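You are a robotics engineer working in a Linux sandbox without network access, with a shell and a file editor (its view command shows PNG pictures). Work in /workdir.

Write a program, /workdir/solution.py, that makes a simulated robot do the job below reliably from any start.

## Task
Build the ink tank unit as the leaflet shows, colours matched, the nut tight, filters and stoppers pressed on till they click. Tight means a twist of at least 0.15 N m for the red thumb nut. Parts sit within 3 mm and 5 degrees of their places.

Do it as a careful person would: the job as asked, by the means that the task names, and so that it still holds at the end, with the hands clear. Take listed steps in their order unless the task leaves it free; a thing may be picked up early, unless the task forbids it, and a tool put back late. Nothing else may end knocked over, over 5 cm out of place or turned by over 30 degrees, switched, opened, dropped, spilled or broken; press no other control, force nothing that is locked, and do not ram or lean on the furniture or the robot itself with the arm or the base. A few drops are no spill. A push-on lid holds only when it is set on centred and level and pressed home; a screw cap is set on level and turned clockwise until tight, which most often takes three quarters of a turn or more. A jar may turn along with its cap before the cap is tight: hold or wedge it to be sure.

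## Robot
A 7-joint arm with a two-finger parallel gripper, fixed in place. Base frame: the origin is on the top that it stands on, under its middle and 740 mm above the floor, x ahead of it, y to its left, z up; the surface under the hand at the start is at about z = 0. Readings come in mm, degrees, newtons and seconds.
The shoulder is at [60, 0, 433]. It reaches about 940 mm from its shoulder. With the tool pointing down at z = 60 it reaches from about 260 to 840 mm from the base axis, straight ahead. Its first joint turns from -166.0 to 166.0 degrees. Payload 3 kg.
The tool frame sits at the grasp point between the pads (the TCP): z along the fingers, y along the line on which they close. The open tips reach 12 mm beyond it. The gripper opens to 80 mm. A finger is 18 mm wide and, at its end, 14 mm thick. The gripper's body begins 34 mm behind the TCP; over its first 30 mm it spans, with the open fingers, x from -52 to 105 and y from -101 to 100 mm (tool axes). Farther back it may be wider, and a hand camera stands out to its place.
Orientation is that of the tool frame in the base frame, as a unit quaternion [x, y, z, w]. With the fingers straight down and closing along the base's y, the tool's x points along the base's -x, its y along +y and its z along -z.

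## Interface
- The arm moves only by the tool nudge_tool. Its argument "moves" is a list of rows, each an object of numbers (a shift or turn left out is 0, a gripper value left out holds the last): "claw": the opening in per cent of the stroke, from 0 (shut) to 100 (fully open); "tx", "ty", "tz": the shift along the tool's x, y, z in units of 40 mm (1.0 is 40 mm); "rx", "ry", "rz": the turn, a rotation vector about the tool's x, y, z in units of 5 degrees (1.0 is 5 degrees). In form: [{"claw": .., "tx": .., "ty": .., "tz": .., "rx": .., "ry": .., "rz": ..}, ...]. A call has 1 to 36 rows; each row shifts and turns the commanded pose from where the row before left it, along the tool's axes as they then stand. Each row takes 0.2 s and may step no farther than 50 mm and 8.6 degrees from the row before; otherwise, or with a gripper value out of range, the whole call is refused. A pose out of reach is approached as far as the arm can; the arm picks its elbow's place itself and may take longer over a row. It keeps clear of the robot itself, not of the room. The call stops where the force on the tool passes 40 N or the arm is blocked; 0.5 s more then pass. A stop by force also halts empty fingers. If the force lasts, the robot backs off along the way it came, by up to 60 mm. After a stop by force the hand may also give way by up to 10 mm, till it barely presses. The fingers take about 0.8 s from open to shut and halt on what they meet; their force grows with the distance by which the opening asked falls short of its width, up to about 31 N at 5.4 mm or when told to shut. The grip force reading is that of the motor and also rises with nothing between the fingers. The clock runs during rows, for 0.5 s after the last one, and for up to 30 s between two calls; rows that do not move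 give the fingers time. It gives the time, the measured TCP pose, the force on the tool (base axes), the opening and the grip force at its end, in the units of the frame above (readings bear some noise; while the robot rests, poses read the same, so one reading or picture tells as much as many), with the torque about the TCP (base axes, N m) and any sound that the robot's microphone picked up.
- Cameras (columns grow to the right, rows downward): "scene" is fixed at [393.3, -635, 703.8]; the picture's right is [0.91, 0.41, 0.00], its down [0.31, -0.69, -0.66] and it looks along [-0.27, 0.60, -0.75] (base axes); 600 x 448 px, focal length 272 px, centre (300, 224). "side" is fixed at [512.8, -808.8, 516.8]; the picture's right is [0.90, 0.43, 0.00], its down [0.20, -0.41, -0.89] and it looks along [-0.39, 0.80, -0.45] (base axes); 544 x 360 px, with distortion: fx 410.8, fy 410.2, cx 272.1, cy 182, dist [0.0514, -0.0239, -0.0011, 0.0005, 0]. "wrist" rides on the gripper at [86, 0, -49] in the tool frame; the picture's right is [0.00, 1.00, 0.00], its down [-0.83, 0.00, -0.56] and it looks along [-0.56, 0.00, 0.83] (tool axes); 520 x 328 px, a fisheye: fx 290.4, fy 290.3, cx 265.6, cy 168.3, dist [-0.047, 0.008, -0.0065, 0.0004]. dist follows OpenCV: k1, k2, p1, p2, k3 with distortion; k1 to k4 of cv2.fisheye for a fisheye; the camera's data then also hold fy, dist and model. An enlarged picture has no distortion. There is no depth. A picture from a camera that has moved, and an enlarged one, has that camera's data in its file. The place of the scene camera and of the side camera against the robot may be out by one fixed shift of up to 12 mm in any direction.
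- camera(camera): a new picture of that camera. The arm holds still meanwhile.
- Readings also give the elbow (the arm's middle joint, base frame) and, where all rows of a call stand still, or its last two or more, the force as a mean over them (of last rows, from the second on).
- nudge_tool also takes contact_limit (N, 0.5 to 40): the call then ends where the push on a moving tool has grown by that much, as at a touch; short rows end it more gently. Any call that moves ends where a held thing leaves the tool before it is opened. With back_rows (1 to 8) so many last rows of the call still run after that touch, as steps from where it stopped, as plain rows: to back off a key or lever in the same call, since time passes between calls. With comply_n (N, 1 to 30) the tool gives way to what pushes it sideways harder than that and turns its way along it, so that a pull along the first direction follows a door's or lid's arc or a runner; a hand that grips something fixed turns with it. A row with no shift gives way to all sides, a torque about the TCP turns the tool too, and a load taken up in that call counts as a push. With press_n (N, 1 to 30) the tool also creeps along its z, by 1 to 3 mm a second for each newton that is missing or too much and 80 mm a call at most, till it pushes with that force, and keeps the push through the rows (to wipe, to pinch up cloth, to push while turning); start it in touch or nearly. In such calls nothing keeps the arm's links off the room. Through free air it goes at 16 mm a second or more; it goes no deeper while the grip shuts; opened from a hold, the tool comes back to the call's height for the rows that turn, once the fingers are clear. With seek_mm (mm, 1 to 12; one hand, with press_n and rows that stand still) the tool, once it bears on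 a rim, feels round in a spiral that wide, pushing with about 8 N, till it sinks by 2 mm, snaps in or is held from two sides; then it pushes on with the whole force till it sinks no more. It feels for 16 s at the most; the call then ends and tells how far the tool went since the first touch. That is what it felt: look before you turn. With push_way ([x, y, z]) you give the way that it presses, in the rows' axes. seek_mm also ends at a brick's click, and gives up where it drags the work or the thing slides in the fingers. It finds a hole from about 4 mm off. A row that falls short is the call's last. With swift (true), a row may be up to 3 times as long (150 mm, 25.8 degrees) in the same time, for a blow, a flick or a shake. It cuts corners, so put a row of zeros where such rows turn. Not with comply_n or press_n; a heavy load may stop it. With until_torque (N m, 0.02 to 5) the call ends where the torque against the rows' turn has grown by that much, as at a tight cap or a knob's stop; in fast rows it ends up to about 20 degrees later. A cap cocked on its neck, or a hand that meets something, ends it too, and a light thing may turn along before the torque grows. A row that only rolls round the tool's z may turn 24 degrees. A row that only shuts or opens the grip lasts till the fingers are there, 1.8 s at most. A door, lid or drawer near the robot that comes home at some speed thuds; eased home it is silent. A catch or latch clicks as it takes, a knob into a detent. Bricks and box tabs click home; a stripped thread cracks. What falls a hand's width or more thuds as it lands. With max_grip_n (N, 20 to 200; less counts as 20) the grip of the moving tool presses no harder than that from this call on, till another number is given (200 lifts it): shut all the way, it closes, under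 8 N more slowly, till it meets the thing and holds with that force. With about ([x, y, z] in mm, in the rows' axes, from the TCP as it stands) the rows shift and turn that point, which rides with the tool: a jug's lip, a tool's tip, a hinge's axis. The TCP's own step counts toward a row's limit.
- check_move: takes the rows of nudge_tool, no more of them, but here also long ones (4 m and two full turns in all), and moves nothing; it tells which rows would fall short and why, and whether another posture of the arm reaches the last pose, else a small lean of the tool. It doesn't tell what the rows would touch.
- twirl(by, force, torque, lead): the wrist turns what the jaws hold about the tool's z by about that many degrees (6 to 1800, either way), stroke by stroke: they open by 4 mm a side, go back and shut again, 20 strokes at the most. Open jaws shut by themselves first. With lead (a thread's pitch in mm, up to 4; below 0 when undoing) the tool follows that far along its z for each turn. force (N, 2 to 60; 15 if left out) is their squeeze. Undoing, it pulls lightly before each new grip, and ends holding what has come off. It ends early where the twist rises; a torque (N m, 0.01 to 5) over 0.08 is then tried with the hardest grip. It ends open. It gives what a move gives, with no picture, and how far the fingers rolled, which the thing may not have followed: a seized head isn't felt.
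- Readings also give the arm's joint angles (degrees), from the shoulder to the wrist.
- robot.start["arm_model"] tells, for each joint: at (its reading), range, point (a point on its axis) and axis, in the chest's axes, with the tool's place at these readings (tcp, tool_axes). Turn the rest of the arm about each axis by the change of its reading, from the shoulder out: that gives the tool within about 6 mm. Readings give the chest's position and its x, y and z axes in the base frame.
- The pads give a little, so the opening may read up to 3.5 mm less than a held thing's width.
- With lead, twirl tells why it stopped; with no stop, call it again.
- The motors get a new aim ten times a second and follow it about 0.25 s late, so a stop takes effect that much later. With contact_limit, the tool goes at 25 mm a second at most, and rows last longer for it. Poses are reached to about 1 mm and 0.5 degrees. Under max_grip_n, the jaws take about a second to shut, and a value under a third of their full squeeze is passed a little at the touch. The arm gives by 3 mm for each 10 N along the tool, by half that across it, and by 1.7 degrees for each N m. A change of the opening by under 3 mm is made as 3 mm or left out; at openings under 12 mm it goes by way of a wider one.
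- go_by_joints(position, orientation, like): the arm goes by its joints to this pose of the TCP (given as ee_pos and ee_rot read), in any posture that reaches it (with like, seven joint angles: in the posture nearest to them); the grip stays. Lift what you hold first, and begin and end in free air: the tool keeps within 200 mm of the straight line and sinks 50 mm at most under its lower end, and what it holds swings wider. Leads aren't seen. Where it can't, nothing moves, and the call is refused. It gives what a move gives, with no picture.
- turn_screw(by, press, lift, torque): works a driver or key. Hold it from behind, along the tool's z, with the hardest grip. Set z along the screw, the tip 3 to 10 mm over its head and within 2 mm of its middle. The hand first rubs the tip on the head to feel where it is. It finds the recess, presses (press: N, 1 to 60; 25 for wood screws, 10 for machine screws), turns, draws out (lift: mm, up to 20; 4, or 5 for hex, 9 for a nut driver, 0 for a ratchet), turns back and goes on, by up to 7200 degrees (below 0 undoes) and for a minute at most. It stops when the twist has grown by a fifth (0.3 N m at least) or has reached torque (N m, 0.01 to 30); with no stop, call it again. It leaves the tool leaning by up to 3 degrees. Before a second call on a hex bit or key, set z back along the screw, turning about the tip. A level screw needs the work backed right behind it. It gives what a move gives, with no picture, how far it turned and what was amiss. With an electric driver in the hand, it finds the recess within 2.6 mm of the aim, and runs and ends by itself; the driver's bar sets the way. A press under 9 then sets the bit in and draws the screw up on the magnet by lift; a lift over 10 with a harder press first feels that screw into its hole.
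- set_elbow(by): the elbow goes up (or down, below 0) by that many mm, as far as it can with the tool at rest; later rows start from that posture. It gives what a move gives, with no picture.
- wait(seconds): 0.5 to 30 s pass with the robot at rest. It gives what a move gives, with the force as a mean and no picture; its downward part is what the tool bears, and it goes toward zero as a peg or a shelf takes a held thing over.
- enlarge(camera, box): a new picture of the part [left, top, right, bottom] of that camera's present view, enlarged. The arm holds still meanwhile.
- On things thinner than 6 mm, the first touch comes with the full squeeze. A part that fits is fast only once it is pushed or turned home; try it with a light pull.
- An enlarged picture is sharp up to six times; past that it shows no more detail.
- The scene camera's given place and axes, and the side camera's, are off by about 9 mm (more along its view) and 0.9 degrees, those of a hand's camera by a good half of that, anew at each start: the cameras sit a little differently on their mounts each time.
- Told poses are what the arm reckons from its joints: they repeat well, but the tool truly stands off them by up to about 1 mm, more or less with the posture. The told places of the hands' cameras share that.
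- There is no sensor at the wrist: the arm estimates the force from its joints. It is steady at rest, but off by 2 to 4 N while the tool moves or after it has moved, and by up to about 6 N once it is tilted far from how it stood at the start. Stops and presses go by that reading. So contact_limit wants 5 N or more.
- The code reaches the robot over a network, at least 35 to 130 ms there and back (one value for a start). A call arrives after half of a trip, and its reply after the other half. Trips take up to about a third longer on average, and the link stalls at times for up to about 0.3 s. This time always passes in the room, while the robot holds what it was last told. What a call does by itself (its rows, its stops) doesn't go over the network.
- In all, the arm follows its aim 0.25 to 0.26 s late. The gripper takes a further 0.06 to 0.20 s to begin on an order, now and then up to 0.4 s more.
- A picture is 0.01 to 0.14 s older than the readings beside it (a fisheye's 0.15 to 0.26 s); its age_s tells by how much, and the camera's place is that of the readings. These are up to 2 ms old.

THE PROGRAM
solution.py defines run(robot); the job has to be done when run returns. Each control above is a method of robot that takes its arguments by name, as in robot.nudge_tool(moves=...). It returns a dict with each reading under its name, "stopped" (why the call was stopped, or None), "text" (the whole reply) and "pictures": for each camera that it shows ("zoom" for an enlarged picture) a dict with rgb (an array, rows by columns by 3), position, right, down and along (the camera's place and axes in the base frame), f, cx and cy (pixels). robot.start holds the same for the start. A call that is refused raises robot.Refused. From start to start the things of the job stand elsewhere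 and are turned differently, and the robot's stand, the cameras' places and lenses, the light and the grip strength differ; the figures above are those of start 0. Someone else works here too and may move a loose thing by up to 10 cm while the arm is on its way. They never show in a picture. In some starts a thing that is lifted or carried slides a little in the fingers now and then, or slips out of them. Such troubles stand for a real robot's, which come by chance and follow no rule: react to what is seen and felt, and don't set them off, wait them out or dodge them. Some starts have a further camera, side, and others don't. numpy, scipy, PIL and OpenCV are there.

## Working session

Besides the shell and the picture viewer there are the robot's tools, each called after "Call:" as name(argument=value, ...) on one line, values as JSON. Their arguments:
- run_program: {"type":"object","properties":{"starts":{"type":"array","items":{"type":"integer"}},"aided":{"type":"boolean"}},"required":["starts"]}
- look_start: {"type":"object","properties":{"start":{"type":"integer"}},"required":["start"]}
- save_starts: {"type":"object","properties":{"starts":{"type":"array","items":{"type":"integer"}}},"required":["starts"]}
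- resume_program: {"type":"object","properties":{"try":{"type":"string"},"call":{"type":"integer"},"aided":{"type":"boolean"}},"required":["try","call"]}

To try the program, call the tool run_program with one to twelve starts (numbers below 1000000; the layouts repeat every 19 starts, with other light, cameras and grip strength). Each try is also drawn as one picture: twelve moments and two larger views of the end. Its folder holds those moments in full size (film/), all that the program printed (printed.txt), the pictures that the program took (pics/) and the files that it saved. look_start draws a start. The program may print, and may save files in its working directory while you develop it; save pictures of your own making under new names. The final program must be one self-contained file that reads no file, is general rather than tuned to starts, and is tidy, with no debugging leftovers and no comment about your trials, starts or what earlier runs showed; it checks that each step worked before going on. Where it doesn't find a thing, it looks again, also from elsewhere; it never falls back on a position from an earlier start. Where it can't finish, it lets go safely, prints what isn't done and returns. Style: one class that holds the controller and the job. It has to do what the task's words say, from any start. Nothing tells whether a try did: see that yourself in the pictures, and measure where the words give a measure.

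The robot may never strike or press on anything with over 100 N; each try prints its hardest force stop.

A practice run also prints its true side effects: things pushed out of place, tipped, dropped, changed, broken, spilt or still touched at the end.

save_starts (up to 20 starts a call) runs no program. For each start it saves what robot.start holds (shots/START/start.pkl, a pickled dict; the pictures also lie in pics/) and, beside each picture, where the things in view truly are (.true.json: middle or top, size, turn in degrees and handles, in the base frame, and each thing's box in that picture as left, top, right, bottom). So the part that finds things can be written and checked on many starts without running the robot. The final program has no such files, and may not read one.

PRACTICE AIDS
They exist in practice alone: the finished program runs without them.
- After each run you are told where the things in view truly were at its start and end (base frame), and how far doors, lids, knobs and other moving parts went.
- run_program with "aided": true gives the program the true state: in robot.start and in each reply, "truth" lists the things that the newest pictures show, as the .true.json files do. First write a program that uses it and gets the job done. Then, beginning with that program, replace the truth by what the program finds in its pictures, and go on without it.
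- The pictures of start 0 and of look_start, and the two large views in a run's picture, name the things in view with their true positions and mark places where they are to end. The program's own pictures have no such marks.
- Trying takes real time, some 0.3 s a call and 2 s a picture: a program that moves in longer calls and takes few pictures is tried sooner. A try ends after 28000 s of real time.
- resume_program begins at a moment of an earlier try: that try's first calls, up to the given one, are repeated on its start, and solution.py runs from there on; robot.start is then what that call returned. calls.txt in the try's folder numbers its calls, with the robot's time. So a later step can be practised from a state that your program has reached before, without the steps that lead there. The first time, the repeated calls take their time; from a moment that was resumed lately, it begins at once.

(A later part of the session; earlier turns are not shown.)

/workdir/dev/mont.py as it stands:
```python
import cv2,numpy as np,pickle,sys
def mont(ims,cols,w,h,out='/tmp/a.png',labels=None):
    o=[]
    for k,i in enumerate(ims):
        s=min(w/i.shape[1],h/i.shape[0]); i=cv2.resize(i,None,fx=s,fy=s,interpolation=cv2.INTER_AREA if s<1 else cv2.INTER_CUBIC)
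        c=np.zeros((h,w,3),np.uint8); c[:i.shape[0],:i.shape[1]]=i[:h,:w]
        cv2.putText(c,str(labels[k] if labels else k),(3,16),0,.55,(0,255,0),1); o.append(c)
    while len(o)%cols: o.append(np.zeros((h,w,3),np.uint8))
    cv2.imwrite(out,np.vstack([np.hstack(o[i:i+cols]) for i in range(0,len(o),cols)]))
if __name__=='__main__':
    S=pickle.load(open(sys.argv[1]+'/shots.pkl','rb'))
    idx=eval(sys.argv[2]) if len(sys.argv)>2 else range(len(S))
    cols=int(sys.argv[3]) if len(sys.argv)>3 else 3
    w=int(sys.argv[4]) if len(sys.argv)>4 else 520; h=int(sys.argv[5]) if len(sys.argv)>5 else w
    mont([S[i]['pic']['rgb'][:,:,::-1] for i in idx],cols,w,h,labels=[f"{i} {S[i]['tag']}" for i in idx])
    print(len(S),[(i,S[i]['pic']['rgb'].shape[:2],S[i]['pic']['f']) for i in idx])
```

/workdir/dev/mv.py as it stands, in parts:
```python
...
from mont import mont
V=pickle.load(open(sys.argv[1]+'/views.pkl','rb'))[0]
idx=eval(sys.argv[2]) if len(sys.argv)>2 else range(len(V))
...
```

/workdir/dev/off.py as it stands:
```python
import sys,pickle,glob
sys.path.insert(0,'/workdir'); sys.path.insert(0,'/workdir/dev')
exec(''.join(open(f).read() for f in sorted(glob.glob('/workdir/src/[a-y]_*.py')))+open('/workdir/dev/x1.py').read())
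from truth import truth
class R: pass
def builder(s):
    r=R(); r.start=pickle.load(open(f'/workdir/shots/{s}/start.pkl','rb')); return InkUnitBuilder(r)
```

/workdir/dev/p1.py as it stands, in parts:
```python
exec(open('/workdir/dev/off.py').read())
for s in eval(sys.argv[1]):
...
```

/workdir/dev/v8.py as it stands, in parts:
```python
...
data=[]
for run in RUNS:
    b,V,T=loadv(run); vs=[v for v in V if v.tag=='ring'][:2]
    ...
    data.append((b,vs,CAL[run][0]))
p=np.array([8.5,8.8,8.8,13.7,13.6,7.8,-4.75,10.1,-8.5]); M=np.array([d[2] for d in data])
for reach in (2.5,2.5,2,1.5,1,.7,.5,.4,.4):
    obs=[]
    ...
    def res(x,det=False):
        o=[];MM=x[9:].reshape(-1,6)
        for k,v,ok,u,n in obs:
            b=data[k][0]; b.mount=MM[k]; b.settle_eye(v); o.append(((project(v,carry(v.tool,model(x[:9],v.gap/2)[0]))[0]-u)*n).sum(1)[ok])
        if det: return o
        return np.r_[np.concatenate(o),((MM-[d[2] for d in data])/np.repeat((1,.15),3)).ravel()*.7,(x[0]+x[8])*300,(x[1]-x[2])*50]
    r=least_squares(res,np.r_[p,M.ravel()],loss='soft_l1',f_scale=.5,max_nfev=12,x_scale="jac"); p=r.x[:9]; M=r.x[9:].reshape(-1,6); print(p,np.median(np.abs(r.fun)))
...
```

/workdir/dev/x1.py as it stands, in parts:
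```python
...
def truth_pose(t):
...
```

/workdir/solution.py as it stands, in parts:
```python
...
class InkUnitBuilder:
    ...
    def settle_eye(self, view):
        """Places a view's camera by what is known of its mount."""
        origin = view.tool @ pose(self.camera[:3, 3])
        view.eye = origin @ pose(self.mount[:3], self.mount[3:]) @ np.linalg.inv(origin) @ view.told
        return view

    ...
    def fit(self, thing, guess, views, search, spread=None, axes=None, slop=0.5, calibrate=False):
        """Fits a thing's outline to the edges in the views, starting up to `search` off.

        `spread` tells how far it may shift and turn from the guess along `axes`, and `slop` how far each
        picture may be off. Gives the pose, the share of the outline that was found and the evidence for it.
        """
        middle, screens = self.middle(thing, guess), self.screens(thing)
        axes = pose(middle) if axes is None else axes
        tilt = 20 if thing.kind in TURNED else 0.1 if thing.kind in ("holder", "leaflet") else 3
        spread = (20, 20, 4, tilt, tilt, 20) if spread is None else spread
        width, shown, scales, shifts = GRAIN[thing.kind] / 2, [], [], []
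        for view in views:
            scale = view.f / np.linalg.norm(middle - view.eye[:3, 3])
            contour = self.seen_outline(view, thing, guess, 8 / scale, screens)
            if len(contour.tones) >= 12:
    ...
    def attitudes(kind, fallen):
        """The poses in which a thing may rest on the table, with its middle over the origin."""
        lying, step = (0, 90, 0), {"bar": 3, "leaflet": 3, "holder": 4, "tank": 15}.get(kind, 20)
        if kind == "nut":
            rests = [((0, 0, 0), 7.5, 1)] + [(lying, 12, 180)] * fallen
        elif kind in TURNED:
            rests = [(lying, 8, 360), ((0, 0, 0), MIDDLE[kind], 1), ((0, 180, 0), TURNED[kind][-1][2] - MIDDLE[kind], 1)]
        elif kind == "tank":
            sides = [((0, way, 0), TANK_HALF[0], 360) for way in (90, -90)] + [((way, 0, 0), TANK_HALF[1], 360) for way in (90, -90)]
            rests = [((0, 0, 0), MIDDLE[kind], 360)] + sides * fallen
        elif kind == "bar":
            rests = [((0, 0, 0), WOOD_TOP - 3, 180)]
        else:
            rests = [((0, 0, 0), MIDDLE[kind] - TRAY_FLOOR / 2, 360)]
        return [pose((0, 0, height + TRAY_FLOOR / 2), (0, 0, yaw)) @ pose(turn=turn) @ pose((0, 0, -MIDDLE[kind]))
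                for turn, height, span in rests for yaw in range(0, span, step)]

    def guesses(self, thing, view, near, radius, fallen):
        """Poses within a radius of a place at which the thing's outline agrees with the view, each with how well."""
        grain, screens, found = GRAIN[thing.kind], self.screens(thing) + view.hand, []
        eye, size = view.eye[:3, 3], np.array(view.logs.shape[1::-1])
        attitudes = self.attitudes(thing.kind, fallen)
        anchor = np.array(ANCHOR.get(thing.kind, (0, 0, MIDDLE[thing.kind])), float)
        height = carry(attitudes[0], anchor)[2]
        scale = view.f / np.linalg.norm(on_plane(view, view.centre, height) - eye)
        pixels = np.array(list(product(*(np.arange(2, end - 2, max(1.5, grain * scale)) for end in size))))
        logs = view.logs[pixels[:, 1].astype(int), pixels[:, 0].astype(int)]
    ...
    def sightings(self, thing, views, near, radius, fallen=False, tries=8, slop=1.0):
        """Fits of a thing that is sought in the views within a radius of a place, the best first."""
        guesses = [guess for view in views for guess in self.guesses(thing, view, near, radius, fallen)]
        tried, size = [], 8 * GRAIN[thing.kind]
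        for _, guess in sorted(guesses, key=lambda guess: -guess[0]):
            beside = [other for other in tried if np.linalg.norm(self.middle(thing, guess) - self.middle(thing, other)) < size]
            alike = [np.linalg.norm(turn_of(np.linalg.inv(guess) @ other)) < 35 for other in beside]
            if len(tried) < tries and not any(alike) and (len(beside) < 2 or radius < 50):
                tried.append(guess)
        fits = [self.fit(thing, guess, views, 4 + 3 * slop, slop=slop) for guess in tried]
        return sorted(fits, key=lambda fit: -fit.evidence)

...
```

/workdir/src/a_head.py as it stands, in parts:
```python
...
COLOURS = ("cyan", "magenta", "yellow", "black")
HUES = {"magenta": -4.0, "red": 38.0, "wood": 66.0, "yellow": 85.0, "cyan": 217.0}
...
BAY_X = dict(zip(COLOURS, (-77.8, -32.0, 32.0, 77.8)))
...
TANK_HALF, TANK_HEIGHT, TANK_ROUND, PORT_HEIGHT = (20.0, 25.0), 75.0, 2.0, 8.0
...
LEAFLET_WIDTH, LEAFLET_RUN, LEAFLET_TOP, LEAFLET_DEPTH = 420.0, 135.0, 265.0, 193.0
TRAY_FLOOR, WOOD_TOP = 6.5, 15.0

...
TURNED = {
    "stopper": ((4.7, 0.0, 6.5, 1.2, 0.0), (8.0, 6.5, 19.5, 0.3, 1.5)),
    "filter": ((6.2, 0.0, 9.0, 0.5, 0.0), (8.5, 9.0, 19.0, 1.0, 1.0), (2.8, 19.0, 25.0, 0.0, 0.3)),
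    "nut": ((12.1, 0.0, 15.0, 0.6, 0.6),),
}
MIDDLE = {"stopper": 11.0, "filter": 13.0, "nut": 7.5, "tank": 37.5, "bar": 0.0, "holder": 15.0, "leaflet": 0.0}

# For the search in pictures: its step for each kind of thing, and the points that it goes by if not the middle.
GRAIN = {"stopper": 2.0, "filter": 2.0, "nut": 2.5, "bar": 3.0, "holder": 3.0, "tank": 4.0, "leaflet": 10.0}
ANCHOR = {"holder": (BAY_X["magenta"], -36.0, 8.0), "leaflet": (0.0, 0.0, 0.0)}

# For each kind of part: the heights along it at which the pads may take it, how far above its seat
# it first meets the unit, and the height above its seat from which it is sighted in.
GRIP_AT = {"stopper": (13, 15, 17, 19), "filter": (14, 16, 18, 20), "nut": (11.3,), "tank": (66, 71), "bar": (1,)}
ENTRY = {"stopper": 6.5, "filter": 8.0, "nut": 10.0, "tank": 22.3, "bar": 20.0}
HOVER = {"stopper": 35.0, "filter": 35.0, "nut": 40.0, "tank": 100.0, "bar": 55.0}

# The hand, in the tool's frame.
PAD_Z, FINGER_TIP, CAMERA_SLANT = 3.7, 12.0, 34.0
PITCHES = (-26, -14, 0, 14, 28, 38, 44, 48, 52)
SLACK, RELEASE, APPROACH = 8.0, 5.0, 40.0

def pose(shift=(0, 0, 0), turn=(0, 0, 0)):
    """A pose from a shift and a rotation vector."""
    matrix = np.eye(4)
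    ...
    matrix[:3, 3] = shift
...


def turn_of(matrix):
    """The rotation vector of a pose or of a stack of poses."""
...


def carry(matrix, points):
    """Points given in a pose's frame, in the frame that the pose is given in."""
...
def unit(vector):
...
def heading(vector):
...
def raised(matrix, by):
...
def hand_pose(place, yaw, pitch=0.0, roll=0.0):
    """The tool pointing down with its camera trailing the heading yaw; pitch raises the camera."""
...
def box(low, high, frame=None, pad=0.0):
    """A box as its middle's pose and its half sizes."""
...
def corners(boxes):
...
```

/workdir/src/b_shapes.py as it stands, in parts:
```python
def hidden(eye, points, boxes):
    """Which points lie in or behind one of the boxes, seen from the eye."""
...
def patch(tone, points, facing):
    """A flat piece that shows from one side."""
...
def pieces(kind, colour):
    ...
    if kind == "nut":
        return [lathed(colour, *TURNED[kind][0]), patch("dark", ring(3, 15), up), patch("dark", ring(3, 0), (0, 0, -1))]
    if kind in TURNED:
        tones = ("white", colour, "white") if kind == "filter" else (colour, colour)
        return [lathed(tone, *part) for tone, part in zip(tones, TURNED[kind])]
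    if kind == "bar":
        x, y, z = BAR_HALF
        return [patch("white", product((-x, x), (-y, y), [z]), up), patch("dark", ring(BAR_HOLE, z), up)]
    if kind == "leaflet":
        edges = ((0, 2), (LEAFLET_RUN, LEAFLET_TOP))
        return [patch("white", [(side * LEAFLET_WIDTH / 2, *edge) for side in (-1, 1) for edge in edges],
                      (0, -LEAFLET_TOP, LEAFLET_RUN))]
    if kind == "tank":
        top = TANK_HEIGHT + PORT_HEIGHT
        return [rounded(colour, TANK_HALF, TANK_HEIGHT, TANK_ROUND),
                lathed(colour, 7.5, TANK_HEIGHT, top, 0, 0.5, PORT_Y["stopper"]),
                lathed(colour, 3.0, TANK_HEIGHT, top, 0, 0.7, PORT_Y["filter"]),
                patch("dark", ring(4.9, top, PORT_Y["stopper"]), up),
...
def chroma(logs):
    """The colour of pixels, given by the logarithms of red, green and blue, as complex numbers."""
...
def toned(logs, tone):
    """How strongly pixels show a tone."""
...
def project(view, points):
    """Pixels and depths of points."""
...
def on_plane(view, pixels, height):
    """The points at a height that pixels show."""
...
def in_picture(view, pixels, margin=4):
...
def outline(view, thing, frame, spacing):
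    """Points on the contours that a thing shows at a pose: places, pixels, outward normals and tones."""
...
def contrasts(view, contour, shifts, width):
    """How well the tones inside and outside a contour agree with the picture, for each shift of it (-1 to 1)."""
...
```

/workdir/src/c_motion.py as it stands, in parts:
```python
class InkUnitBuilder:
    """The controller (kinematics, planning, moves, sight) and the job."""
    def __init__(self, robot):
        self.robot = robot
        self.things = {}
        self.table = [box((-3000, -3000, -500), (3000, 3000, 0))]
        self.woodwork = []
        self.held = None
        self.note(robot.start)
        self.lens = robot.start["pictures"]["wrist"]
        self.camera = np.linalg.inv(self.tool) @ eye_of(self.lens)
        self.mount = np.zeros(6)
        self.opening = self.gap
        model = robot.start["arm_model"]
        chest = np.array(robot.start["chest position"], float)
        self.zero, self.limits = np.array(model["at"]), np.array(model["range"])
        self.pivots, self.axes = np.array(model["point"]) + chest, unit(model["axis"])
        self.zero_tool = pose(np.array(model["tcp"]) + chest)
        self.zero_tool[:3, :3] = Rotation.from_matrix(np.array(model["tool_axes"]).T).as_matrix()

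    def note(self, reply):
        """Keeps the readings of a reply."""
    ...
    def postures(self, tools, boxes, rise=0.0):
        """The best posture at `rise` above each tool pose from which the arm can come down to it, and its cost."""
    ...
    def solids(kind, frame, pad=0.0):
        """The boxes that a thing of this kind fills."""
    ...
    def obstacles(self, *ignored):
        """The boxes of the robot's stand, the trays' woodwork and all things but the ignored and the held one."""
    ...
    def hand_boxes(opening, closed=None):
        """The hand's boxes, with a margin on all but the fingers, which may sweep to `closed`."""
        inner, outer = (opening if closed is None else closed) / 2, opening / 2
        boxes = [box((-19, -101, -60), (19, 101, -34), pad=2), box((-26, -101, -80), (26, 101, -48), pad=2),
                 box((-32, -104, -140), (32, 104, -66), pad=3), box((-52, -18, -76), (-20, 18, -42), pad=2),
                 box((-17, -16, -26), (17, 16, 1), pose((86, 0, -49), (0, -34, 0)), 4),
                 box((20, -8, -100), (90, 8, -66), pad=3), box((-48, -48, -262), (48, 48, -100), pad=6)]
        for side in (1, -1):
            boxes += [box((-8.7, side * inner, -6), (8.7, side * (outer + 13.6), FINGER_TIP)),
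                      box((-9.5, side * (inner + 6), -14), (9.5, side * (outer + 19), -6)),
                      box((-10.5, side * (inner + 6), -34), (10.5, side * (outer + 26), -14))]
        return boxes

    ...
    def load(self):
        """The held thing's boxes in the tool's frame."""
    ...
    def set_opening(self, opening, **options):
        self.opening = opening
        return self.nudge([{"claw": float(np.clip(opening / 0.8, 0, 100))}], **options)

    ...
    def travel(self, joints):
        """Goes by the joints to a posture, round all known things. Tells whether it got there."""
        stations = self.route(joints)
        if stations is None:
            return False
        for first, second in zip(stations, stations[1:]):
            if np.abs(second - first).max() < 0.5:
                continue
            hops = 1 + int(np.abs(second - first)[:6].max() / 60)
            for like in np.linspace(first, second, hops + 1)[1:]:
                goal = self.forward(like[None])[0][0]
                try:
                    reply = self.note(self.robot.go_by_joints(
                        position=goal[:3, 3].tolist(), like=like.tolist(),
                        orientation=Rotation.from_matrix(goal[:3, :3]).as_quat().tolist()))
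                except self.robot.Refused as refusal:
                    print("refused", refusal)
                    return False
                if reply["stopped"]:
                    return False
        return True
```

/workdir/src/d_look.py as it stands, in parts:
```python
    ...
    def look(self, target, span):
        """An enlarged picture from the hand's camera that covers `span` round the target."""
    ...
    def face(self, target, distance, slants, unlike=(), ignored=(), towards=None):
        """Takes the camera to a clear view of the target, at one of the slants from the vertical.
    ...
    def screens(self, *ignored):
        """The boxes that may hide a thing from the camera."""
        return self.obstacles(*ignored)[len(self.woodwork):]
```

```bash
cd /workdir && sed -i -e 's/^for run in RUNS:/for run in [r for r in RUNS if r[-2:] not in ("22",)]:/' -e 's/p=np.array(\[8.5,8.8,8.8,13.7,13.6,7.8,-4.75,10.1,-8.5/p=np.array([8.6,9.34,9.34,14.2,14.2,8.2,-4.1,11.1,-8.6/' -e 's/for reach in (2.5,2.5,2,1.5,1,.7,.5,.4,.4)/for reach in (2,1.5,1,.7,.5,.4)/' -e 's/(x\[0\]+x\[8\])\*300,/(x[0]+x[8])*300,np.median(MM-[d[2] for d in data],0)[4]*300,/' dev/v8.py && python3 dev/v8.py 2>/dev/null | grep -v '^[0-9]* 80 '
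```

```text
[ 8.6   9.34  9.34 14.2  14.2   8.22 -4.14 11.05 -8.6 ] 0.7547113542267727
[ 8.68  9.32  9.32 14.25 14.15  8.24 -4.22 10.95 -8.68] 0.36875530426797576
[ 8.69  9.33  9.32 14.25 14.17  8.23 -4.2  10.97 -8.69] 0.3396712186585287
[ 8.69  9.33  9.32 14.25 14.17  8.23 -4.19 10.98 -8.69] 0.3265458843455072
[ 8.69  9.33  9.32 14.25 14.17  8.23 -4.19 10.99 -8.69] 0.3242949517054562
[ 8.69  9.33  9.32 14.25 14.17  8.23 -4.19 10.99 -8.69] 0.32491323665775224
[[ 0.1  -0.16  1.   -0.04  0.12 -0.01]
 [-0.13 -0.37  1.02  0.03  0.16 -0.07]
 [ 0.35  0.21  1.43 -0.12 -0.01  0.02]
 [ 0.05  0.18  1.    0.05  0.    0.17]
 [-0.21  1.07  0.59  0.07  0.22  0.41]
 [-0.01  0.03  1.05 -0.05  0.    0.06]
 [ 0.22 -0.12  0.81 -0.05  0.    0.03]
 [ 0.17  0.08 -0.81  0.2   0.23  0.01]
 [ 0.51 -0.48  1.    0.18 -0.07 -0.16]
 [-0.02  0.58  1.39 -0.06 -0.    0.31]]
4 80.0 [ 0.05  0.13 -0.01  0.14 -0.04 -0.02   nan  0.08  0.05  0.06  0.38 -0.1  -0.05 -0.05]
4 50.0 [-0.06  0.1  -0.15  0.07  0.04 -0.    0.06  0.03  0.01  0.04  0.35  0.04 -0.02 -0.02]
4 20.0 [-0.13  0.05 -0.05 -0.03  0.11  0.01  0.01 -0.03 -0.06  0.01 -0.01  0.14 -0.02  0.01]
7 80.0 [ 0.02  0.04 -0.31  0.16 -0.01  0.09  0.06  0.13 -0.01 -0.04 -0.02  0.02 -0.    0.05]
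7 50.0 [-0.02  0.01 -0.06  0.49  0.07  0.05  0.05  0.03 -0.08  0.02 -0.14  0.09  0.02  0.06]
7 20.0 [-0.09 -0.03 -0.04 -0.02  0.12  0.02  0.05 -0.05 -0.14  0.03 -0.14  0.13 -0.02  0.04]
```

```bash
cd /workdir && cp -r src /workdir/dev/src_old && python3 - <<'E'
import re
def sub(f,a,b,n=1):
    s=open(f).read(); assert s.count(a)>=1,(f,a); open(f,'w').write(s.replace(a,b) if n==0 else s.replace(a,b,n))
A='src/a_head.py'; B='src/b_shapes.py'; C='src/c_motion.py'; D='src/d_look.py'
sub(A,'''"bar": 0.0, "holder": 15.0, "leaflet": 0.0}''','''"holder": 15.0,
          "bar": 0.0, "leaflet": 0.0, "fingers": 0.0}''')
sub(A,'''"tank": 4.0, "leaflet": 10.0}''','''"tank": 4.0,
         "leaflet": 10.0, "fingers": 1.5}''')
sub(A,'''ANCHOR = {"holder": (BAY_X["magenta"], -36.0, 8.0), "leaflet": (0.0, 0.0, 0.0)}
''','''ANCHOR = {"holder": (BAY_X["magenta"], -36.0, 8.0), "leaflet": (0.0, 0.0, 0.0)}

# For a close look at each kind of thing: the camera's distance and the picture's span.
CLOSE_UP = {"stopper": (210, 90), "filter": (210, 90), "nut": (210, 90), "tank": (250, 170), "bar": (270, 270),
            "holder": (300, 290)}
# The share of an outline that must show for a thing to count as seen, and the half size of the chart of the table.
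SEEN, CHART = 0.5, 800
''')
sub(A,'TRAY_FLOOR, WOOD_TOP = 6.5, 15.0','TABLE, TRAY_FLOOR, WOOD_TOP = 0.3, 6.3, 15.0')
sub(A,'SLACK, RELEASE, APPROACH = 8.0, 5.0, 40.0','SLACK, RELEASE, APPROACH, SIGHT_GAP = 8.0, 4.0, 40.0, 40.0')
sub(A,'PAD_Z, FINGER_TIP, CAMERA_SLANT = 3.7, 12.0, 34.0','PAD_Z, FINGER_TIP, CAMERA_SLANT = 3.3, 11.8, 34.0')
sub(B,'''    if kind == "leaflet":
        edges =''','''    if kind == "fingers":
        x, back, tip, inner = 8.65, -4.5, 10.7, SIGHT_GAP / 2
        return [part for side in (-1, 1) for part in (
            patch("black", product([x], (side * inner, side * (inner + 9.33)), (back, tip)), (1, 0, 0)),
            patch("white", product([x], (side * (inner + 9.33), side * (inner + 14.2)), (back, tip)), (1, 0, 0)),
            patch("black", product((-x, x), (side * inner, side * (inner + 8.2)), [back]), (0, 0, -1)))]
    if kind == "leaflet":
        edges =''')
sub(C,'''        self.things = {}
''','''        names = [("holder", "holder", "magenta"), ("leaflet", "leaflet", None)]
        names += [(f"{colour} tank", "tank", colour) for colour in COLOURS] + [("thumb nut", "nut", "red")]
        names += [(f"{colour} {kind}", kind, colour) for kind in ("filter", "stopper") for colour in COLOURS]
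        self.things = {name: SimpleNamespace(name=name, kind=kind, colour=colour, pose=None, grip=None, width=None,
                                             doubt=5.0, seated=False)
                       for name, kind, colour in names + [("clamp bar", "bar", None)]}
        self.holder, self.leaflet = self.things["holder"], self.things["leaflet"]
''')
sub(C,'''        self.woodwork = []
''','''        self.wood, self.woodwork, self.known_ground = np.zeros((2 * CHART, 2 * CHART), np.uint8), [], None
''')
sub(C,'''        self.opening = self.gap
''','')
sub(C,'''        self.opening = opening
''','')
sub(C,'outer + 13.6','outer + 14.2')
sub(C,'''                try:
                    reply = self.note(self.robot.go_by_joints(
                        position=goal[:3, 3].tolist(), like=like.tolist(),
                        orientation=Rotation.from_matrix(goal[:3, :3]).as_quat().tolist()))
                except self.robot.Refused as refusal:
                    print("refused", refusal)
                    return False
''','''                try:
                    reply = self.note(self.robot.go_by_joints(
                        position=goal[:3, 3].tolist(), like=like.tolist(),
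                        orientation=Rotation.from_matrix(goal[:3, :3]).as_quat().tolist()))
                except self.robot.Refused:
                    return False
''')
sub(D,'''        """The boxes that may hide a thing from the camera."""
        return self.obstacles(*ignored)[len(self.woodwork):]''','''        """The boxes that may hide a thing from the camera."""
        boxes = self.obstacles(*ignored)[len(self.woodwork):]
        if all(thing is not self.held for thing in ignored):
            boxes += [(self.tool @ frame, half) for frame, half in self.load()]
        return boxes''')
E
cat > src/e_sight.py <<'E'

    # ------------------------------------------------------------------ sight

    def settle_eye(self, view):
        """Places a view's camera by what is known of its mount."""
        origin = view.tool @ pose(self.camera[:3, 3])
        view.eye = origin @ pose(self.mount[:3], self.mount[3:]) @ np.linalg.inv(origin) @ view.told
        return view

    @staticmethod
    def middle(thing, frame=None):
        return carry(thing.pose if frame is None else frame, (0, 0, MIDDLE[thing.kind]))

    def riders(self, thing):
        """The parts that move with a thing: for the holder, all that sit in the unit."""
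        return [part for part in self.things.values() if part.seated and thing is self.holder]

    def place(self, thing, frame, doubt=None):
        """Notes where a thing is, and how far out that may be."""
        for part in self.riders(thing):
            part.pose = frame @ np.linalg.inv(thing.pose) @ part.pose
        thing.pose, thing.doubt = frame, thing.doubt if doubt is None else doubt

    @staticmethod
    def seen_outline(view, members, frame, spacing, shift=(0, 0)):
        """The part of some joined things' outline that lies in the picture and behind nothing."""
        found = []
        for thing, offset, screens in members:
            contour = outline(view, thing, frame @ offset, spacing)
            contour.pixels = contour.pixels + shift
            seen = in_picture(view, contour.pixels)
            seen[seen] = ~hidden(view.eye[:3, 3], contour.places[seen], screens + view.hand)
            found.append({key: value[seen] for key, value in vars(contour).items()})
        return SimpleNamespace(**{key: np.concatenate([part[key] for part in found]) for key in found[0]})

    def fit(self, thing, guess, views, search, spread=None, axes=None, slop=0.5, mount=None):
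        """Fits a thing's outline to the edges in the views, starting up to `search` off.

        `spread` tells how far it may shift and turn from the guess along `axes`, and `slop` how far each picture
        may be off. With `mount`, a mean and an information matrix, the camera's mount is fitted as well.
        Gives the pose, the share of the outline that was found, the evidence for it and the new `mount`.
        """
        middle, grain = self.middle(thing, guess), GRAIN[thing.kind]
        members = [(thing, np.eye(4), self.screens(thing))]
        members += [(part, np.linalg.inv(thing.pose) @ part.pose, self.screens(part)) for part in self.riders(thing)]
        axes = pose(middle) if axes is None else axes
        tilt = 20 if thing.kind in TURNED else 0.1 if thing.kind in ("holder", "leaflet") else 3
        spread = (20, 20, 0.5 if thing is self.holder else 4, tilt, tilt, 20) if spread is None else spread
        shown, scales, shifts = [], [], []
        for view in views:
            scale = view.f / np.linalg.norm(middle - view.eye[:3, 3])
            contour = self.seen_outline(view, members, guess, min(8 / scale, 1.2 * grain))
            if len(contour.tones) >= 12:
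                steps = np.arange(-(2 * search // grain), 2 * search // grain + 1) * grain / 2
                grid = np.array(list(product(steps, steps)))
                agreement = contrasts(view, contour, grid * scale, max(1.2, grain / 2 * scale))
                shown.append(view)
                scales.append(scale)
                shifts.append(grid[np.argmax(agreement - 0.03 * np.linalg.norm(grid, axis=1) / max(search, 1))])
        state = np.concatenate([np.zeros(6), self.mount, np.ravel(shifts)])
        mean, prior = np.zeros(len(state)), np.diag(np.concatenate([spread, np.ones(6), np.full(2 * len(shown), slop)]) ** -2.0)
        mean[6:12], prior[6:12, 6:12] = (self.mount, 1e12 * np.eye(6)) if mount is None else mount
        frame = guess
        for reach in grain * np.array((1.2, 1.0, 0.8, 0.6, 0.45, 0.3, 0.2, 0.2)):
            normal, pull, hits = prior.copy(), prior @ (mean - state), np.zeros(0)
            for index, (view, scale) in enumerate(zip(shown, scales)):
                own = slice(12 + 2 * index, 14 + 2 * index)
                contour = self.seen_outline(view, members, frame, min(6 / scale, 1.2 * grain), state[own] * scale)
                if not len(contour.tones):
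                    continue
                misses, strengths = edges(view, contour, max(2.0, reach * scale))
                rays = contour.places - view.eye[:3, 3]
                depths = (rays @ view.eye[:3, 2])[:, None]
                sideways = contour.normals @ view.eye[:3, :2].T
                slopes = view.f / depths * (sideways - np.sum(sideways * rays, 1, keepdims=True) / depths * view.eye[:3, 2])
                rows = np.zeros((len(rays), len(state)))
                rows[:, 0:3] = slopes @ axes[:3, :3]
                rows[:, 3:6] = np.radians(np.cross(contour.places - carry(axes, state[:3]), slopes) @ axes[:3, :3])
                rows[:, 6:9] = -slopes @ view.tool[:3, :3]
                rows[:, 9:12] = -np.radians(np.cross(rays, slopes) @ view.tool[:3, :3])
                rows[:, own] = contour.normals * scale
                weights = strengths / (1 + (misses / max(0.6, reach * scale / 3)) ** 2) / (1 + (0.3 * scale) ** 2)
                normal += rows.T @ (rows * weights[:, None])
                pull += rows.T @ (misses * weights)
                hits = np.append(hits, strengths * np.exp(-0.5 * (misses / max(0.8, 0.12 * grain * scale)) ** 2))
            state += np.linalg.solve(normal, pull)
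            frame = axes @ pose(state[:3], state[3:6]) @ np.linalg.inv(axes) @ guess
            if mount is not None:
                self.mount = state[6:12].copy()
                shown = [self.settle_eye(view) for view in shown]
        share = hits.sum() / (len(hits) + 4) - 0.02 * np.sum((state[12:] / slop) ** 2) / max(2 * len(shown), 1)
        return SimpleNamespace(pose=frame, share=share, evidence=(share - 0.4) * np.sqrt(len(hits)), views=len(shown),
                               mount=(state[6:12], np.linalg.inv(np.linalg.inv(normal)[6:12, 6:12])))

    @staticmethod
    def attitudes(kind, fallen):
        """The poses in which a thing may rest on the table, with its middle over the origin."""
        lying, step = (0, 90, 0), {"bar": 3, "leaflet": 3, "holder": 4, "tank": 15}.get(kind, 20)
        if kind == "nut":
            rests = [((0, 0, 0), 7.5, 1)] + [(lying, 12, 180)] * fallen
        elif kind in TURNED:
            rests = [(lying, 8, 360), ((0, 0, 0), MIDDLE[kind], 1), ((0, 180, 0), TURNED[kind][-1][2] - MIDDLE[kind], 1)]
        elif kind == "tank":
            sides = [((0, way, 0), TANK_HALF[0], 360) for way in (90, -90)] + [((way, 0, 0), TANK_HALF[1], 360) for way in (90, -90)]
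            rests = [((0, 0, 0), MIDDLE[kind], 360)] + sides * fallen
        elif kind == "bar":
            rests = [((0, 0, 0), WOOD_TOP - 3, 180)]
        else:
            rests = [((0, 0, 0), MIDDLE[kind] - TRAY_FLOOR / 2, 360)]
        return [pose((0, 0, height + TRAY_FLOOR / 2), (0, 0, yaw)) @ pose(turn=turn) @ pose((0, 0, -MIDDLE[kind]))
                for turn, height, span in rests for yaw in range(0, span, step)]

    def guesses(self, thing, view, near, radius, fallen):
        """Poses within a radius of a place at which the thing's outline agrees with the view, each with how well."""
        grain, screens, found = GRAIN[thing.kind], self.screens(thing) + view.hand, []
        eye, size = view.eye[:3, 3], np.array(view.logs.shape[1::-1])
        attitudes = self.attitudes(thing.kind, fallen)
        anchor = np.array(ANCHOR.get(thing.kind, (0, 0, MIDDLE[thing.kind])), float)
        height = carry(attitudes[0], anchor)[2]
        scale = view.f / np.linalg.norm(on_plane(view, view.centre, height) - eye)
        pixels = np.array(list(product(*(np.arange(2, end - 2, max(1.5, grain * scale)) for end in size))))
        logs = view.logs[pixels[:, 1].astype(int), pixels[:, 0].astype(int)]
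        likely = toned(logs, thing.colour) > 0.15 if thing.colour in HUES else np.abs(chroma(logs)) < 0.3
        if thing.kind == "tank" and radius < 50:
            likely[:] = True
        if thing.colour not in HUES and thing.kind != "leaflet" and radius >= 50:
            window = np.ones((int(scale * {"tank": 60}.get(thing.kind, 22)) | 1,) * 2, np.uint8)
            relief = cv2.morphologyEx(toned(view.logs, "white"), cv2.MORPH_GRADIENT, window)
            likely &= relief[pixels[:, 1].astype(int), pixels[:, 0].astype(int)] > 0.2
        spots = on_plane(view, pixels, height)
        likely &= np.linalg.norm(spots[:, :2] - near[:2], axis=1) < radius
        likely[likely] = ~hidden(eye, spots[likely], screens)
        pixels, spots = pixels[likely], spots[likely]
        cells = np.round((spots[:, :2] - near[:2]) / (60 * grain ** 0.3)) @ (1, 1000)
        for cell in set(cells):
            some, best = cells == cell, []
            for attitude in attitudes:
                placed = carry(attitude, anchor)
                frame = pose(on_plane(view, pixels[some].mean(axis=0), placed[2]) - placed) @ attitude
                contour = outline(view, thing, frame, 2 * grain)
                agreement = contrasts(view, contour, pixels[some] - pixels[some].mean(axis=0), max(1.2, 0.8 * grain * scale))
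                top = np.argmax(agreement)
                best.append((agreement[top], pose(on_plane(view, pixels[some][top], placed[2]) - placed) @ attitude))
            found += sorted(best, key=lambda guess: -guess[0])[:12]
        return found

    def sightings(self, thing, views, near, radius, fallen=False, tries=9, slop=1.0):
        """Fits of a thing that is sought in the views within a radius of a place, the best first."""
        guesses = [guess for view in views for guess in self.guesses(thing, view, near, radius, fallen)]
        tried, size = [], 8 * GRAIN[thing.kind]
        for _, guess in sorted(guesses, key=lambda guess: -guess[0]):
            beside = [other for other in tried if np.linalg.norm(self.middle(thing, guess) - self.middle(thing, other)) < size]
            alike = [np.linalg.norm(turn_of(np.linalg.inv(guess) @ other)) < 35 for other in beside]
            if len(tried) < tries and not any(alike) and (len(beside) < 3 or radius < 50):
                tried.append(guess)
        fits = [self.fit(thing, guess, views, 5 + 2 * slop, slop=slop) for guess in tried]
        return sorted((fit for fit in fits if fit.views), key=lambda fit: -fit.evidence)

    def chart_wood(self, views):
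        """Enters the rims, rings and pegs of the trays, as the views show them, among the obstacles."""
        origin = self.pivots[0, :2] + (CHART / 2 - CHART, -CHART)
        wood, clear = np.zeros((2, *self.wood.shape), bool)
        for view in views:
            scale = view.f / np.linalg.norm(on_plane(view, view.centre, 0) - view.eye[:3, 3])
            colour = chroma(cv2.GaussianBlur(view.logs, (0, 0), 0.2 * scale)) * np.exp(-1j * np.radians(HUES["wood"]))
            mask = ((colour.real > 0.2) & (colour.real < 0.8) & (np.abs(colour.imag) < 0.3 * colour.real)).astype(np.uint8)
            wide = cv2.morphologyEx(mask, cv2.MORPH_OPEN, np.ones((int(30 * scale) | 1,) * 2, np.uint8))
            marks = 2 * mask
            marks[cv2.dilate(wide, np.ones((31, 31), np.uint8)) > 0] = 1
            covers = [self.solids(thing.kind, thing.pose, thing.doubt + 0.5) for thing in self.things.values()
                      if thing.pose is not None and thing is not self.leaflet]
            for cover in view.hand + sum(covers, []):
                pixels, depths = project(view, corners([cover]))
                if depths.min() > 5:
                    cv2.fillConvexPoly(marks, cv2.convexHull(pixels.round().astype(np.int32)), 1)
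            to_plane = (view.eye[:3, :3].T @ np.column_stack([np.eye(3, 2), (*origin, WOOD_TOP - 1) - view.eye[:3, 3]]))
            to_pixels = np.array([(view.f, 0, view.centre[0]), (0, view.f, view.centre[1]), (0, 0, 1)]) @ to_plane
            marks = cv2.warpPerspective(marks, to_pixels, self.wood.shape, flags=cv2.INTER_NEAREST | cv2.WARP_INVERSE_MAP,
                                        borderValue=1)
            wood |= marks == 2
            clear |= cv2.erode(np.uint8(marks == 0), np.ones((3, 3), np.uint8), iterations=int(scale < 2)) > 0
        self.wood[wood], self.wood[clear] = 1, 0
        self.woodwork = []
        solid_wood = cv2.morphologyEx(self.wood, cv2.MORPH_OPEN, np.ones((3, 3), np.uint8))
        for contour in cv2.findContours(solid_wood, cv2.RETR_LIST, cv2.CHAIN_APPROX_NONE)[0]:
            loop = cv2.approxPolyDP(contour, 1.2, True)[:, 0] + origin
            for start, end in zip(loop, np.roll(loop, 1, axis=0)):
                self.woodwork.append(box((0, -0.5, 0), (np.linalg.norm(end - start), 0.5, WOOD_TOP),
                                         pose((*start, 0), (0, 0, heading(end - start)))))
E
cat > src/f_find.py <<'E'

    # ------------------------------------------------------------------ finding things

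    def overlook(self, azimuth):
        """A wide picture from high over the table, close to the robot, or None."""
        joints, costs = self.postures((pose(turn=(0, 0, azimuth)) @ hand_pose((380, 0, 390), 0, 14))[None], self.obstacles())
        if costs[0] < np.inf and self.travel(joints[0]):
            return self.look(carry(self.tool @ self.camera, (0, 0, 500)), 2000)
        return None

    def mount_by_fingers(self):
        """What a picture of the fingers tells of the camera's mount."""
        self.set_opening(SIGHT_GAP)
        view = self.look(carry(self.tool, (0, 0, PAD_Z)), 100)
        self.set_opening(80)
        view.hand, fits = [], []
        unknown = np.zeros(6), np.diag(np.repeat((6, 0.6), 3) ** -2.0)
        for depth in range(-12, 13, 4):
            self.mount = np.append(depth * unit(self.camera[:3, 3]), np.zeros(3))
            fits.append(self.fit(SimpleNamespace(kind="fingers", colour=None), view.tool, [self.settle_eye(view)], 14,
                                 spread=(0.2, 0.1, 0.3, 0.1, 0.1, 0.1), axes=view.tool, slop=0.1, mount=unknown))
        best = max(fits, key=lambda fit: fit.share)
        mount = best.mount if best.share > SEEN else unknown
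        self.mount = mount[0]
        return mount

    def get_bearings(self):
        """Finds the holder and the leaflet, and learns from close looks at the holder how the camera is mounted."""
        holder, first, views, mount = self.holder, heading(self.tool[:3, 3]), [], None
        for azimuth in [first] + sorted(range(-140, 141, 35), key=lambda angle: abs(angle) + 0.5 * abs(angle - first)):
            view = self.overlook(azimuth)
            if view is None:
                continue
            mount = mount or self.mount_by_fingers()
            views.append(self.settle_eye(view))
            if holder.pose is None:
                self.take_best(holder, self.sightings(holder, views[-1:], np.zeros(3), 1000, tries=3))
            if holder.pose is not None:
                self.take_best(self.leaflet, self.sightings(self.leaflet, views, self.middle(holder), 350, tries=3), 0.6)
            if self.leaflet.pose is not None:
                break
        else:
            raise RuntimeError("I don't find the holder and the leaflet")
        self.leaflet.doubt, views = 0.0, []
        for distance, slant in ((330, 20), (300, 34), (300, 34), (260, 44), (240, 24)):
            if self.face(self.middle(holder), distance, [(slant, 0)], views, [holder], holder.pose[:3, 1]):
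                views.append(self.look(self.middle(holder), 270))
                level = raised(holder.pose, TABLE - holder.pose[2, 3])
                fit = self.fit(holder, level, views, 8, slop=0.5, mount=mount)
                if fit.share > SEEN:
                    self.place(holder, fit.pose, 0.5)
                else:
                    self.mount = mount[0]
                    views = [self.settle_eye(view) for view in views[:-1]]

    def take_best(self, thing, fits, least=SEEN, doubt=5.0):
        """Notes the best of the fits as the thing's place if it is good enough, and tells whether it was."""
        found = bool(fits) and fits[0].share > least
        if found:
            self.place(thing, fits[0].pose, doubt)
        return found

    def sweep(self, spots, towards=None):
        """Pictures from above of wide patches of the table."""
        return [self.look(spot, 430) for spot in spots if self.face(spot, 430, [(20, 0), (5, 0)], towards=towards)]

    def sweep_table(self, towards=None):
        patches = ((-400, -170), (-400, 90), (-130, 130), (-130, -170), (130, -170), (130, 130), (400, 90), (400, -170))
        return self.sweep(carry(self.holder.pose, [(x, y, 10) for x, y in patches]), towards)

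    def survey(self):
        """Finds roughly where all the parts lie, and what ground they lie on."""
        views = self.sweep_table()
        for thing in self.things.values():
            if thing.pose is None:
                self.take_best(thing, self.sightings(thing, views, self.middle(self.holder), 750))
        self.chart_wood(views)
        places = [self.middle(thing) for thing in self.things.values() if thing.pose is not None]
        places += list(carry(self.leaflet.pose, [(side * LEAFLET_WIDTH / 2, 0, 0) for side in (-1, 1)]))
        self.known_ground = cv2.convexHull(np.array(places, np.float32)[:, :2].copy())

    def rested(self, thing, frame):
        """A fitted pose, set down on the floor that it nearly touches; a turned part's y axis is made level."""
        if thing.kind in TURNED:
            level = abs(frame[2, 2]) < 0.1 or abs(frame[2, 2]) > 0.99
            slope = np.degrees(np.arccos(np.clip(frame[2, 2], -1, 1)))
            slope = 90 * round(slope / 90) if level else slope
            frame = (pose(self.middle(thing, frame), (0, 0, heading(frame[:3, 2]))) @ pose(turn=(0, slope, 0))
                     @ pose((0, 0, -MIDDLE[thing.kind])))
        lowest = corners(self.solids(thing.kind, frame))[:, 2].min()
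        drop = min(lowest - TABLE, lowest - TRAY_FLOOR, key=abs)
        return raised(frame, -drop) if abs(drop) < 2.5 else frame

    def examine(self, thing, near):
        """Looks closely, from two sides, for a thing near a place. Tells whether it is there."""
        (distance, span), views = CLOSE_UP[thing.kind], []
        for _ in range(3):
            if not self.face(near, distance, [(34, 0), (14, 20), (20, 0)], views, [thing]):
                break
            views.append(self.look(near, span))
            if len(views) > 1:
                fits = self.sightings(thing, views, near, 60 if thing is self.holder else 25, fallen=True, slop=0.6)
                if fits and fits[0].share > SEEN and fits[0].views > 1:
                    self.place(thing, self.rested(thing, fits[0].pose), 0.5)
                    self.chart_wood(views)
                    return True
                if not fits or fits[0].share < SEEN - 0.15:
                    break
        return False

    def locate(self, thing):
        """Finds a thing exactly: where it was last seen, else round about, else anywhere on the table."""
        last = self.middle(self.holder if thing.pose is None else thing)
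        if thing.pose is not None and self.examine(thing, last):
            return
        ground, empty = np.array((*last[:2], 10)), []
        for wide, towards in ((False, 0), (False, 120), (True, 240), (True, 0), (True, 120)):
            towards = pose(turn=(0, 0, towards))[:3, 0]
            views = self.sweep_table(towards) if wide else self.sweep([ground], towards)
            for fit in self.sightings(thing, views, ground, 1000, fallen=True, tries=15):
                spot = self.middle(thing, fit.pose)
                if fit.share > SEEN - 0.1 and sum(np.linalg.norm(spot - other) < 20 for other in empty) <= wide:
                    self.place(thing, fit.pose, 5.0)
                    if self.examine(thing, spot):
                        return
                    empty.append(spot)
        raise RuntimeError(f"I don't find the {thing.name}")

    def watch_tanks(self, near):
        """Follows up any loose tank near a place that no longer stands where it stood."""
        loose = [thing for thing in self.things.values() if thing.kind == "tank" and not thing.seated
                 and thing.pose is not None and 1 < np.linalg.norm(self.middle(thing) - near) < 280]
        view = self.look(near, 2000) if loose else None
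        for thing in loose:
            fit = self.fit(thing, thing.pose, [view], 5, slop=1.0)
            if fit.views and fit.evidence < -0.5:
                self.locate(thing)
E
cat > dev/v0.py <<'E'
exec(open('/workdir/dev/off.py').read())
from mont import mont
def loadv(run):
    V,TR,st=pickle.load(open(run+'/views.pkl','rb')); r=R(); r.start=st; b=InkUnitBuilder(r)
    for v in V:
        v.logs=np.log(cv2.GaussianBlur(v.rgb.astype(np.float32),(0,0),.8)+12); v.blurred={}; b.settle_eye(v)
    T={}
    for t in TR.values():
        x=truth_pose(t)
        if x: T[x[0]]=x[3]
    return b,V,T
def err(b,t,P,T):
    if t.name not in T: return 'no truth'
    Q=T[t.name]; d=b.middle(t,P)-b.middle(t,Q)
    a=np.degrees(np.arccos(np.clip(P[:3,2]@Q[:3,2],-1,1))) if t.kind in TURNED else turn_of(np.linalg.inv(Q)@P)
    return '%s %s'%(d.round(1),np.round(a,1))
def draw(b,v,t,P,zoom=1):
    im=(np.clip((np.exp(v.logs)-12)/255,0,1)**.7*255).astype(np.uint8)[:,:,::-1].copy()
    mem=[(t,np.eye(4),b.screens(t))]+[(p,np.linalg.inv(t.pose)@p.pose,b.screens(p)) for p in b.riders(t)]
    sc=v.f/np.linalg.norm(b.middle(t,P)-v.eye[:3,3]); c=b.seen_outline(v,mem,P,6/sc)
    if len(c.tones):
        m,s=edges(v,c,max(2,.6*sc))
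        for u,mm,ss in zip(c.pixels,m,s): cv2.circle(im,tuple(int(a) for a in np.round(u*8)),9,(0,255,0) if ss>.5 and abs(mm)<max(1,.4*sc) else (0,0,255),-1,cv2.LINE_AA,3)
    return im
RUNS=sorted(glob.glob('/workdir/runs/01[45]*'))
E
cat > dev/v1.py <<'E'
exec(open('/workdir/dev/v0.py').read())
import copy
CAL={}; OLD=pickle.load(open('/workdir/dev/cal.pkl','rb')); SIGHT_GAP=80
for run in RUNS:
    b,V,T=loadv(run); h=b.holder; t0=time.time(); o=run[-3:]
    b.set_opening=lambda *a:None; b.look=lambda *a:copy.copy(V[0]); fit0=b.fit; sh=[]
    def fit(*a,**k):
        f=fit0(*a,**k); sh.append(round(f.share,2)); return f
    b.fit=fit; mount=b.mount_by_fingers(); b.fit=fit0; m0=b.mount.copy()
    for v in [v for v in V if v.tag=='ring']:
        F=b.sightings(h,[b.settle_eye(v)],np.zeros(3),900,tries=3)
        if b.take_best(h,F): o+=' ring %.2f'%F[0].share; break
    C=[]
    for v in [v for v in V if v.tag=='cal']:
        C.append(b.settle_eye(v)); f=b.fit(h,raised(h.pose,TABLE-h.pose[2,3]),C,8,slop=.5,mount=mount); o+=' %.2f'%f.share; h.pose=f.pose
    print(o,np.array(sh),'\n     ',b.mount,'-fing',b.mount-m0,'-old',b.mount-OLD[run][0],err(b,h,f.pose,T),'%.1fs'%(time.time()-t0))
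    CAL[run]=(b.mount,f.pose)
pickle.dump(CAL,open('/workdir/dev/cal2.pkl','wb'))
E
python3 dev/v1.py
```

```text
rt0 ring 0.76 0.88 0.84 0.85 0.84 0.85 [0.34 0.52 0.55 0.33 0.34 0.35 0.31] 
      [-3.42 -2.91  3.76 -0.57 -0.04 -0.05] -fing [ 0.09 -0.52  0.71 -0.71 -0.32  0.01] -old [ 0.02 -1.03  0.27  0.06 -0.01 -0.44] [-0.2  0.1  1.1] [-0.1  0.1  0.5] 5.6s
rt5 ring 0.74 0.87 0.86 0.84 0.85 0.85 [0.27 0.21 0.29 0.69 0.44 0.37 0.28] 
      [ 1.1   2.2  -0.4   0.32  0.37  0.21] -fing [-0.21  0.76 -0.3   0.21  0.11  0.27] -old [ 0.12 -0.31  0.75 -0.02 -0.02 -0.07] [ 0.4 -0.1  0.5] [-0.1  0.  -0. ] 3.9s
t20 ring 0.71 0.86 0.86 0.86 0.85 0.85 [0.26 0.27 0.26 0.33 0.38 0.66 0.29] 
      [ 1.27 -0.5  -6.2   0.27 -0.1   0.16] -fing [-0.31  0.4  -0.47  0.13  0.14  0.18] -old [ 0.19  0.49  0.93 -0.   -0.04  0.13] [-0.5  0.1  0.4] [-0.1  0.   0.2] 5.6s
t21 ring 0.63 0.88 0.84 0.86 0.87 0.88 [0.37 0.31 0.72 0.41 0.33 0.32 0.19] 
      [ 0.22  1.61  3.02 -0.45  0.12  0.31] -fing [ 0.05  0.32  0.25  0.05 -0.25  0.08] -old [ 0.04 -0.34  0.54 -0.01  0.   -0.07] [-0.7 -0.2  0.6] [-0.2  0.   0.1] 7.4s
t22 ring 0.72 0.92 0.89 0.88 0.87 0.88 [0.31 0.33 0.34 0.75 0.75 0.39 0.45] 
      [-1.7  -2.86 -3.33 -0.02  0.06  0.05] -fing [-0.13 -0.01  0.21  0.05 -0.16 -0.03] -old [-1.7  -2.86 -3.33 -0.02  0.06  0.05] [ 0.7 -0.1  0.8] [0.1 0.  0. ] 7.4s
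t23 ring 0.81 0.87 0.87 0.89 0.88 0.89 [0.28 0.18 0.25 0.42 0.71 0.53 0.38] 
      [ 3.67 -0.16 -3.11 -0.53 -0.2   0.38] -fing [ 0.34 -0.16  0.26 -0.01 -0.27 -0.06] -old [-0.01  0.46  0.53 -0.    0.    0.15] [ 0.2 -0.3  0.5] [0. 0. 0.] 5.3s
t25 ring 0.70 0.84 0.82 0.83 0.83 0.84 [0.39 0.66 0.23 0.37 0.17 0.32 0.14] 
      [-4.36 -4.01  5.71  0.52  0.63  0.35] -fing [-0.08  0.48 -0.11  0.18 -0.01  0.14] -old [ 0.07 -0.16  0.66 -0.02 -0.01 -0.02] [-0.8 -0.3  0.8] [-0.2 -0.   0.2] 12.2s
t26 ring 0.72 0.85 0.82 0.84 0.84 0.86 [0.25 0.42 0.72 0.38 0.33 0.35 0.21] 
      [-0.24 -3.79  3.25 -0.01  0.05  0.  ] -fing [ 0.06  0.27  0.3   0.13 -0.28  0.07] -old [ 0.06 -0.02  0.47 -0.02 -0.    0.02] [-0.1 -0.   0.6] [-0.1 -0.   0. ] 5.2s
t27 ring 0.72 0.82 0.82 0.83 0.80 0.81 [0.16 0.26 0.27 0.32 0.68 0.37 0.3 ] 
      [ 2.72 -3.4  -2.74 -0.45  0.38  0.29] -fing [-0.3  -0.14  0.22 -0.07  0.01 -0.04] -old [ 0.13 -0.12 -0.24  0.01 -0.03 -0.07] [-0.6 -0.2  0.9] [-0.2 -0.1  0. ] 5.4s
t28 ring 0.79 0.86 0.86 0.87 0.86 0.86 [0.27 0.19 0.31 0.66 0.69 0.38 0.4 ] 
      [-2.04  6.92 -4.01  0.15  0.07 -0.37] -fing [-0.06  0.12 -0.11  0.02 -0.01 -0.01] -old [ 0.23 -1.19  0.56 -0.01 -0.04 -0.39] [-0.4 -0.2  0.1] [0.1 0.1 0.1] 2.9s
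t29 ring 0.67 0.86 0.85 0.85 0.84 0.83 [0.55 0.35 0.28 0.2  0.19 0.26 0.18] 
      [-4.56 -2.68 12.11 -0.04  0.31  0.24] -fing [-0.   -0.03 -0.05  0.08 -0.06 -0.04] -old [ 0.06  0.59  0.87 -0.03 -0.    0.25] [-0.2  0.1  0.6] [ 0.   0.  -0.1] 7.3s
```

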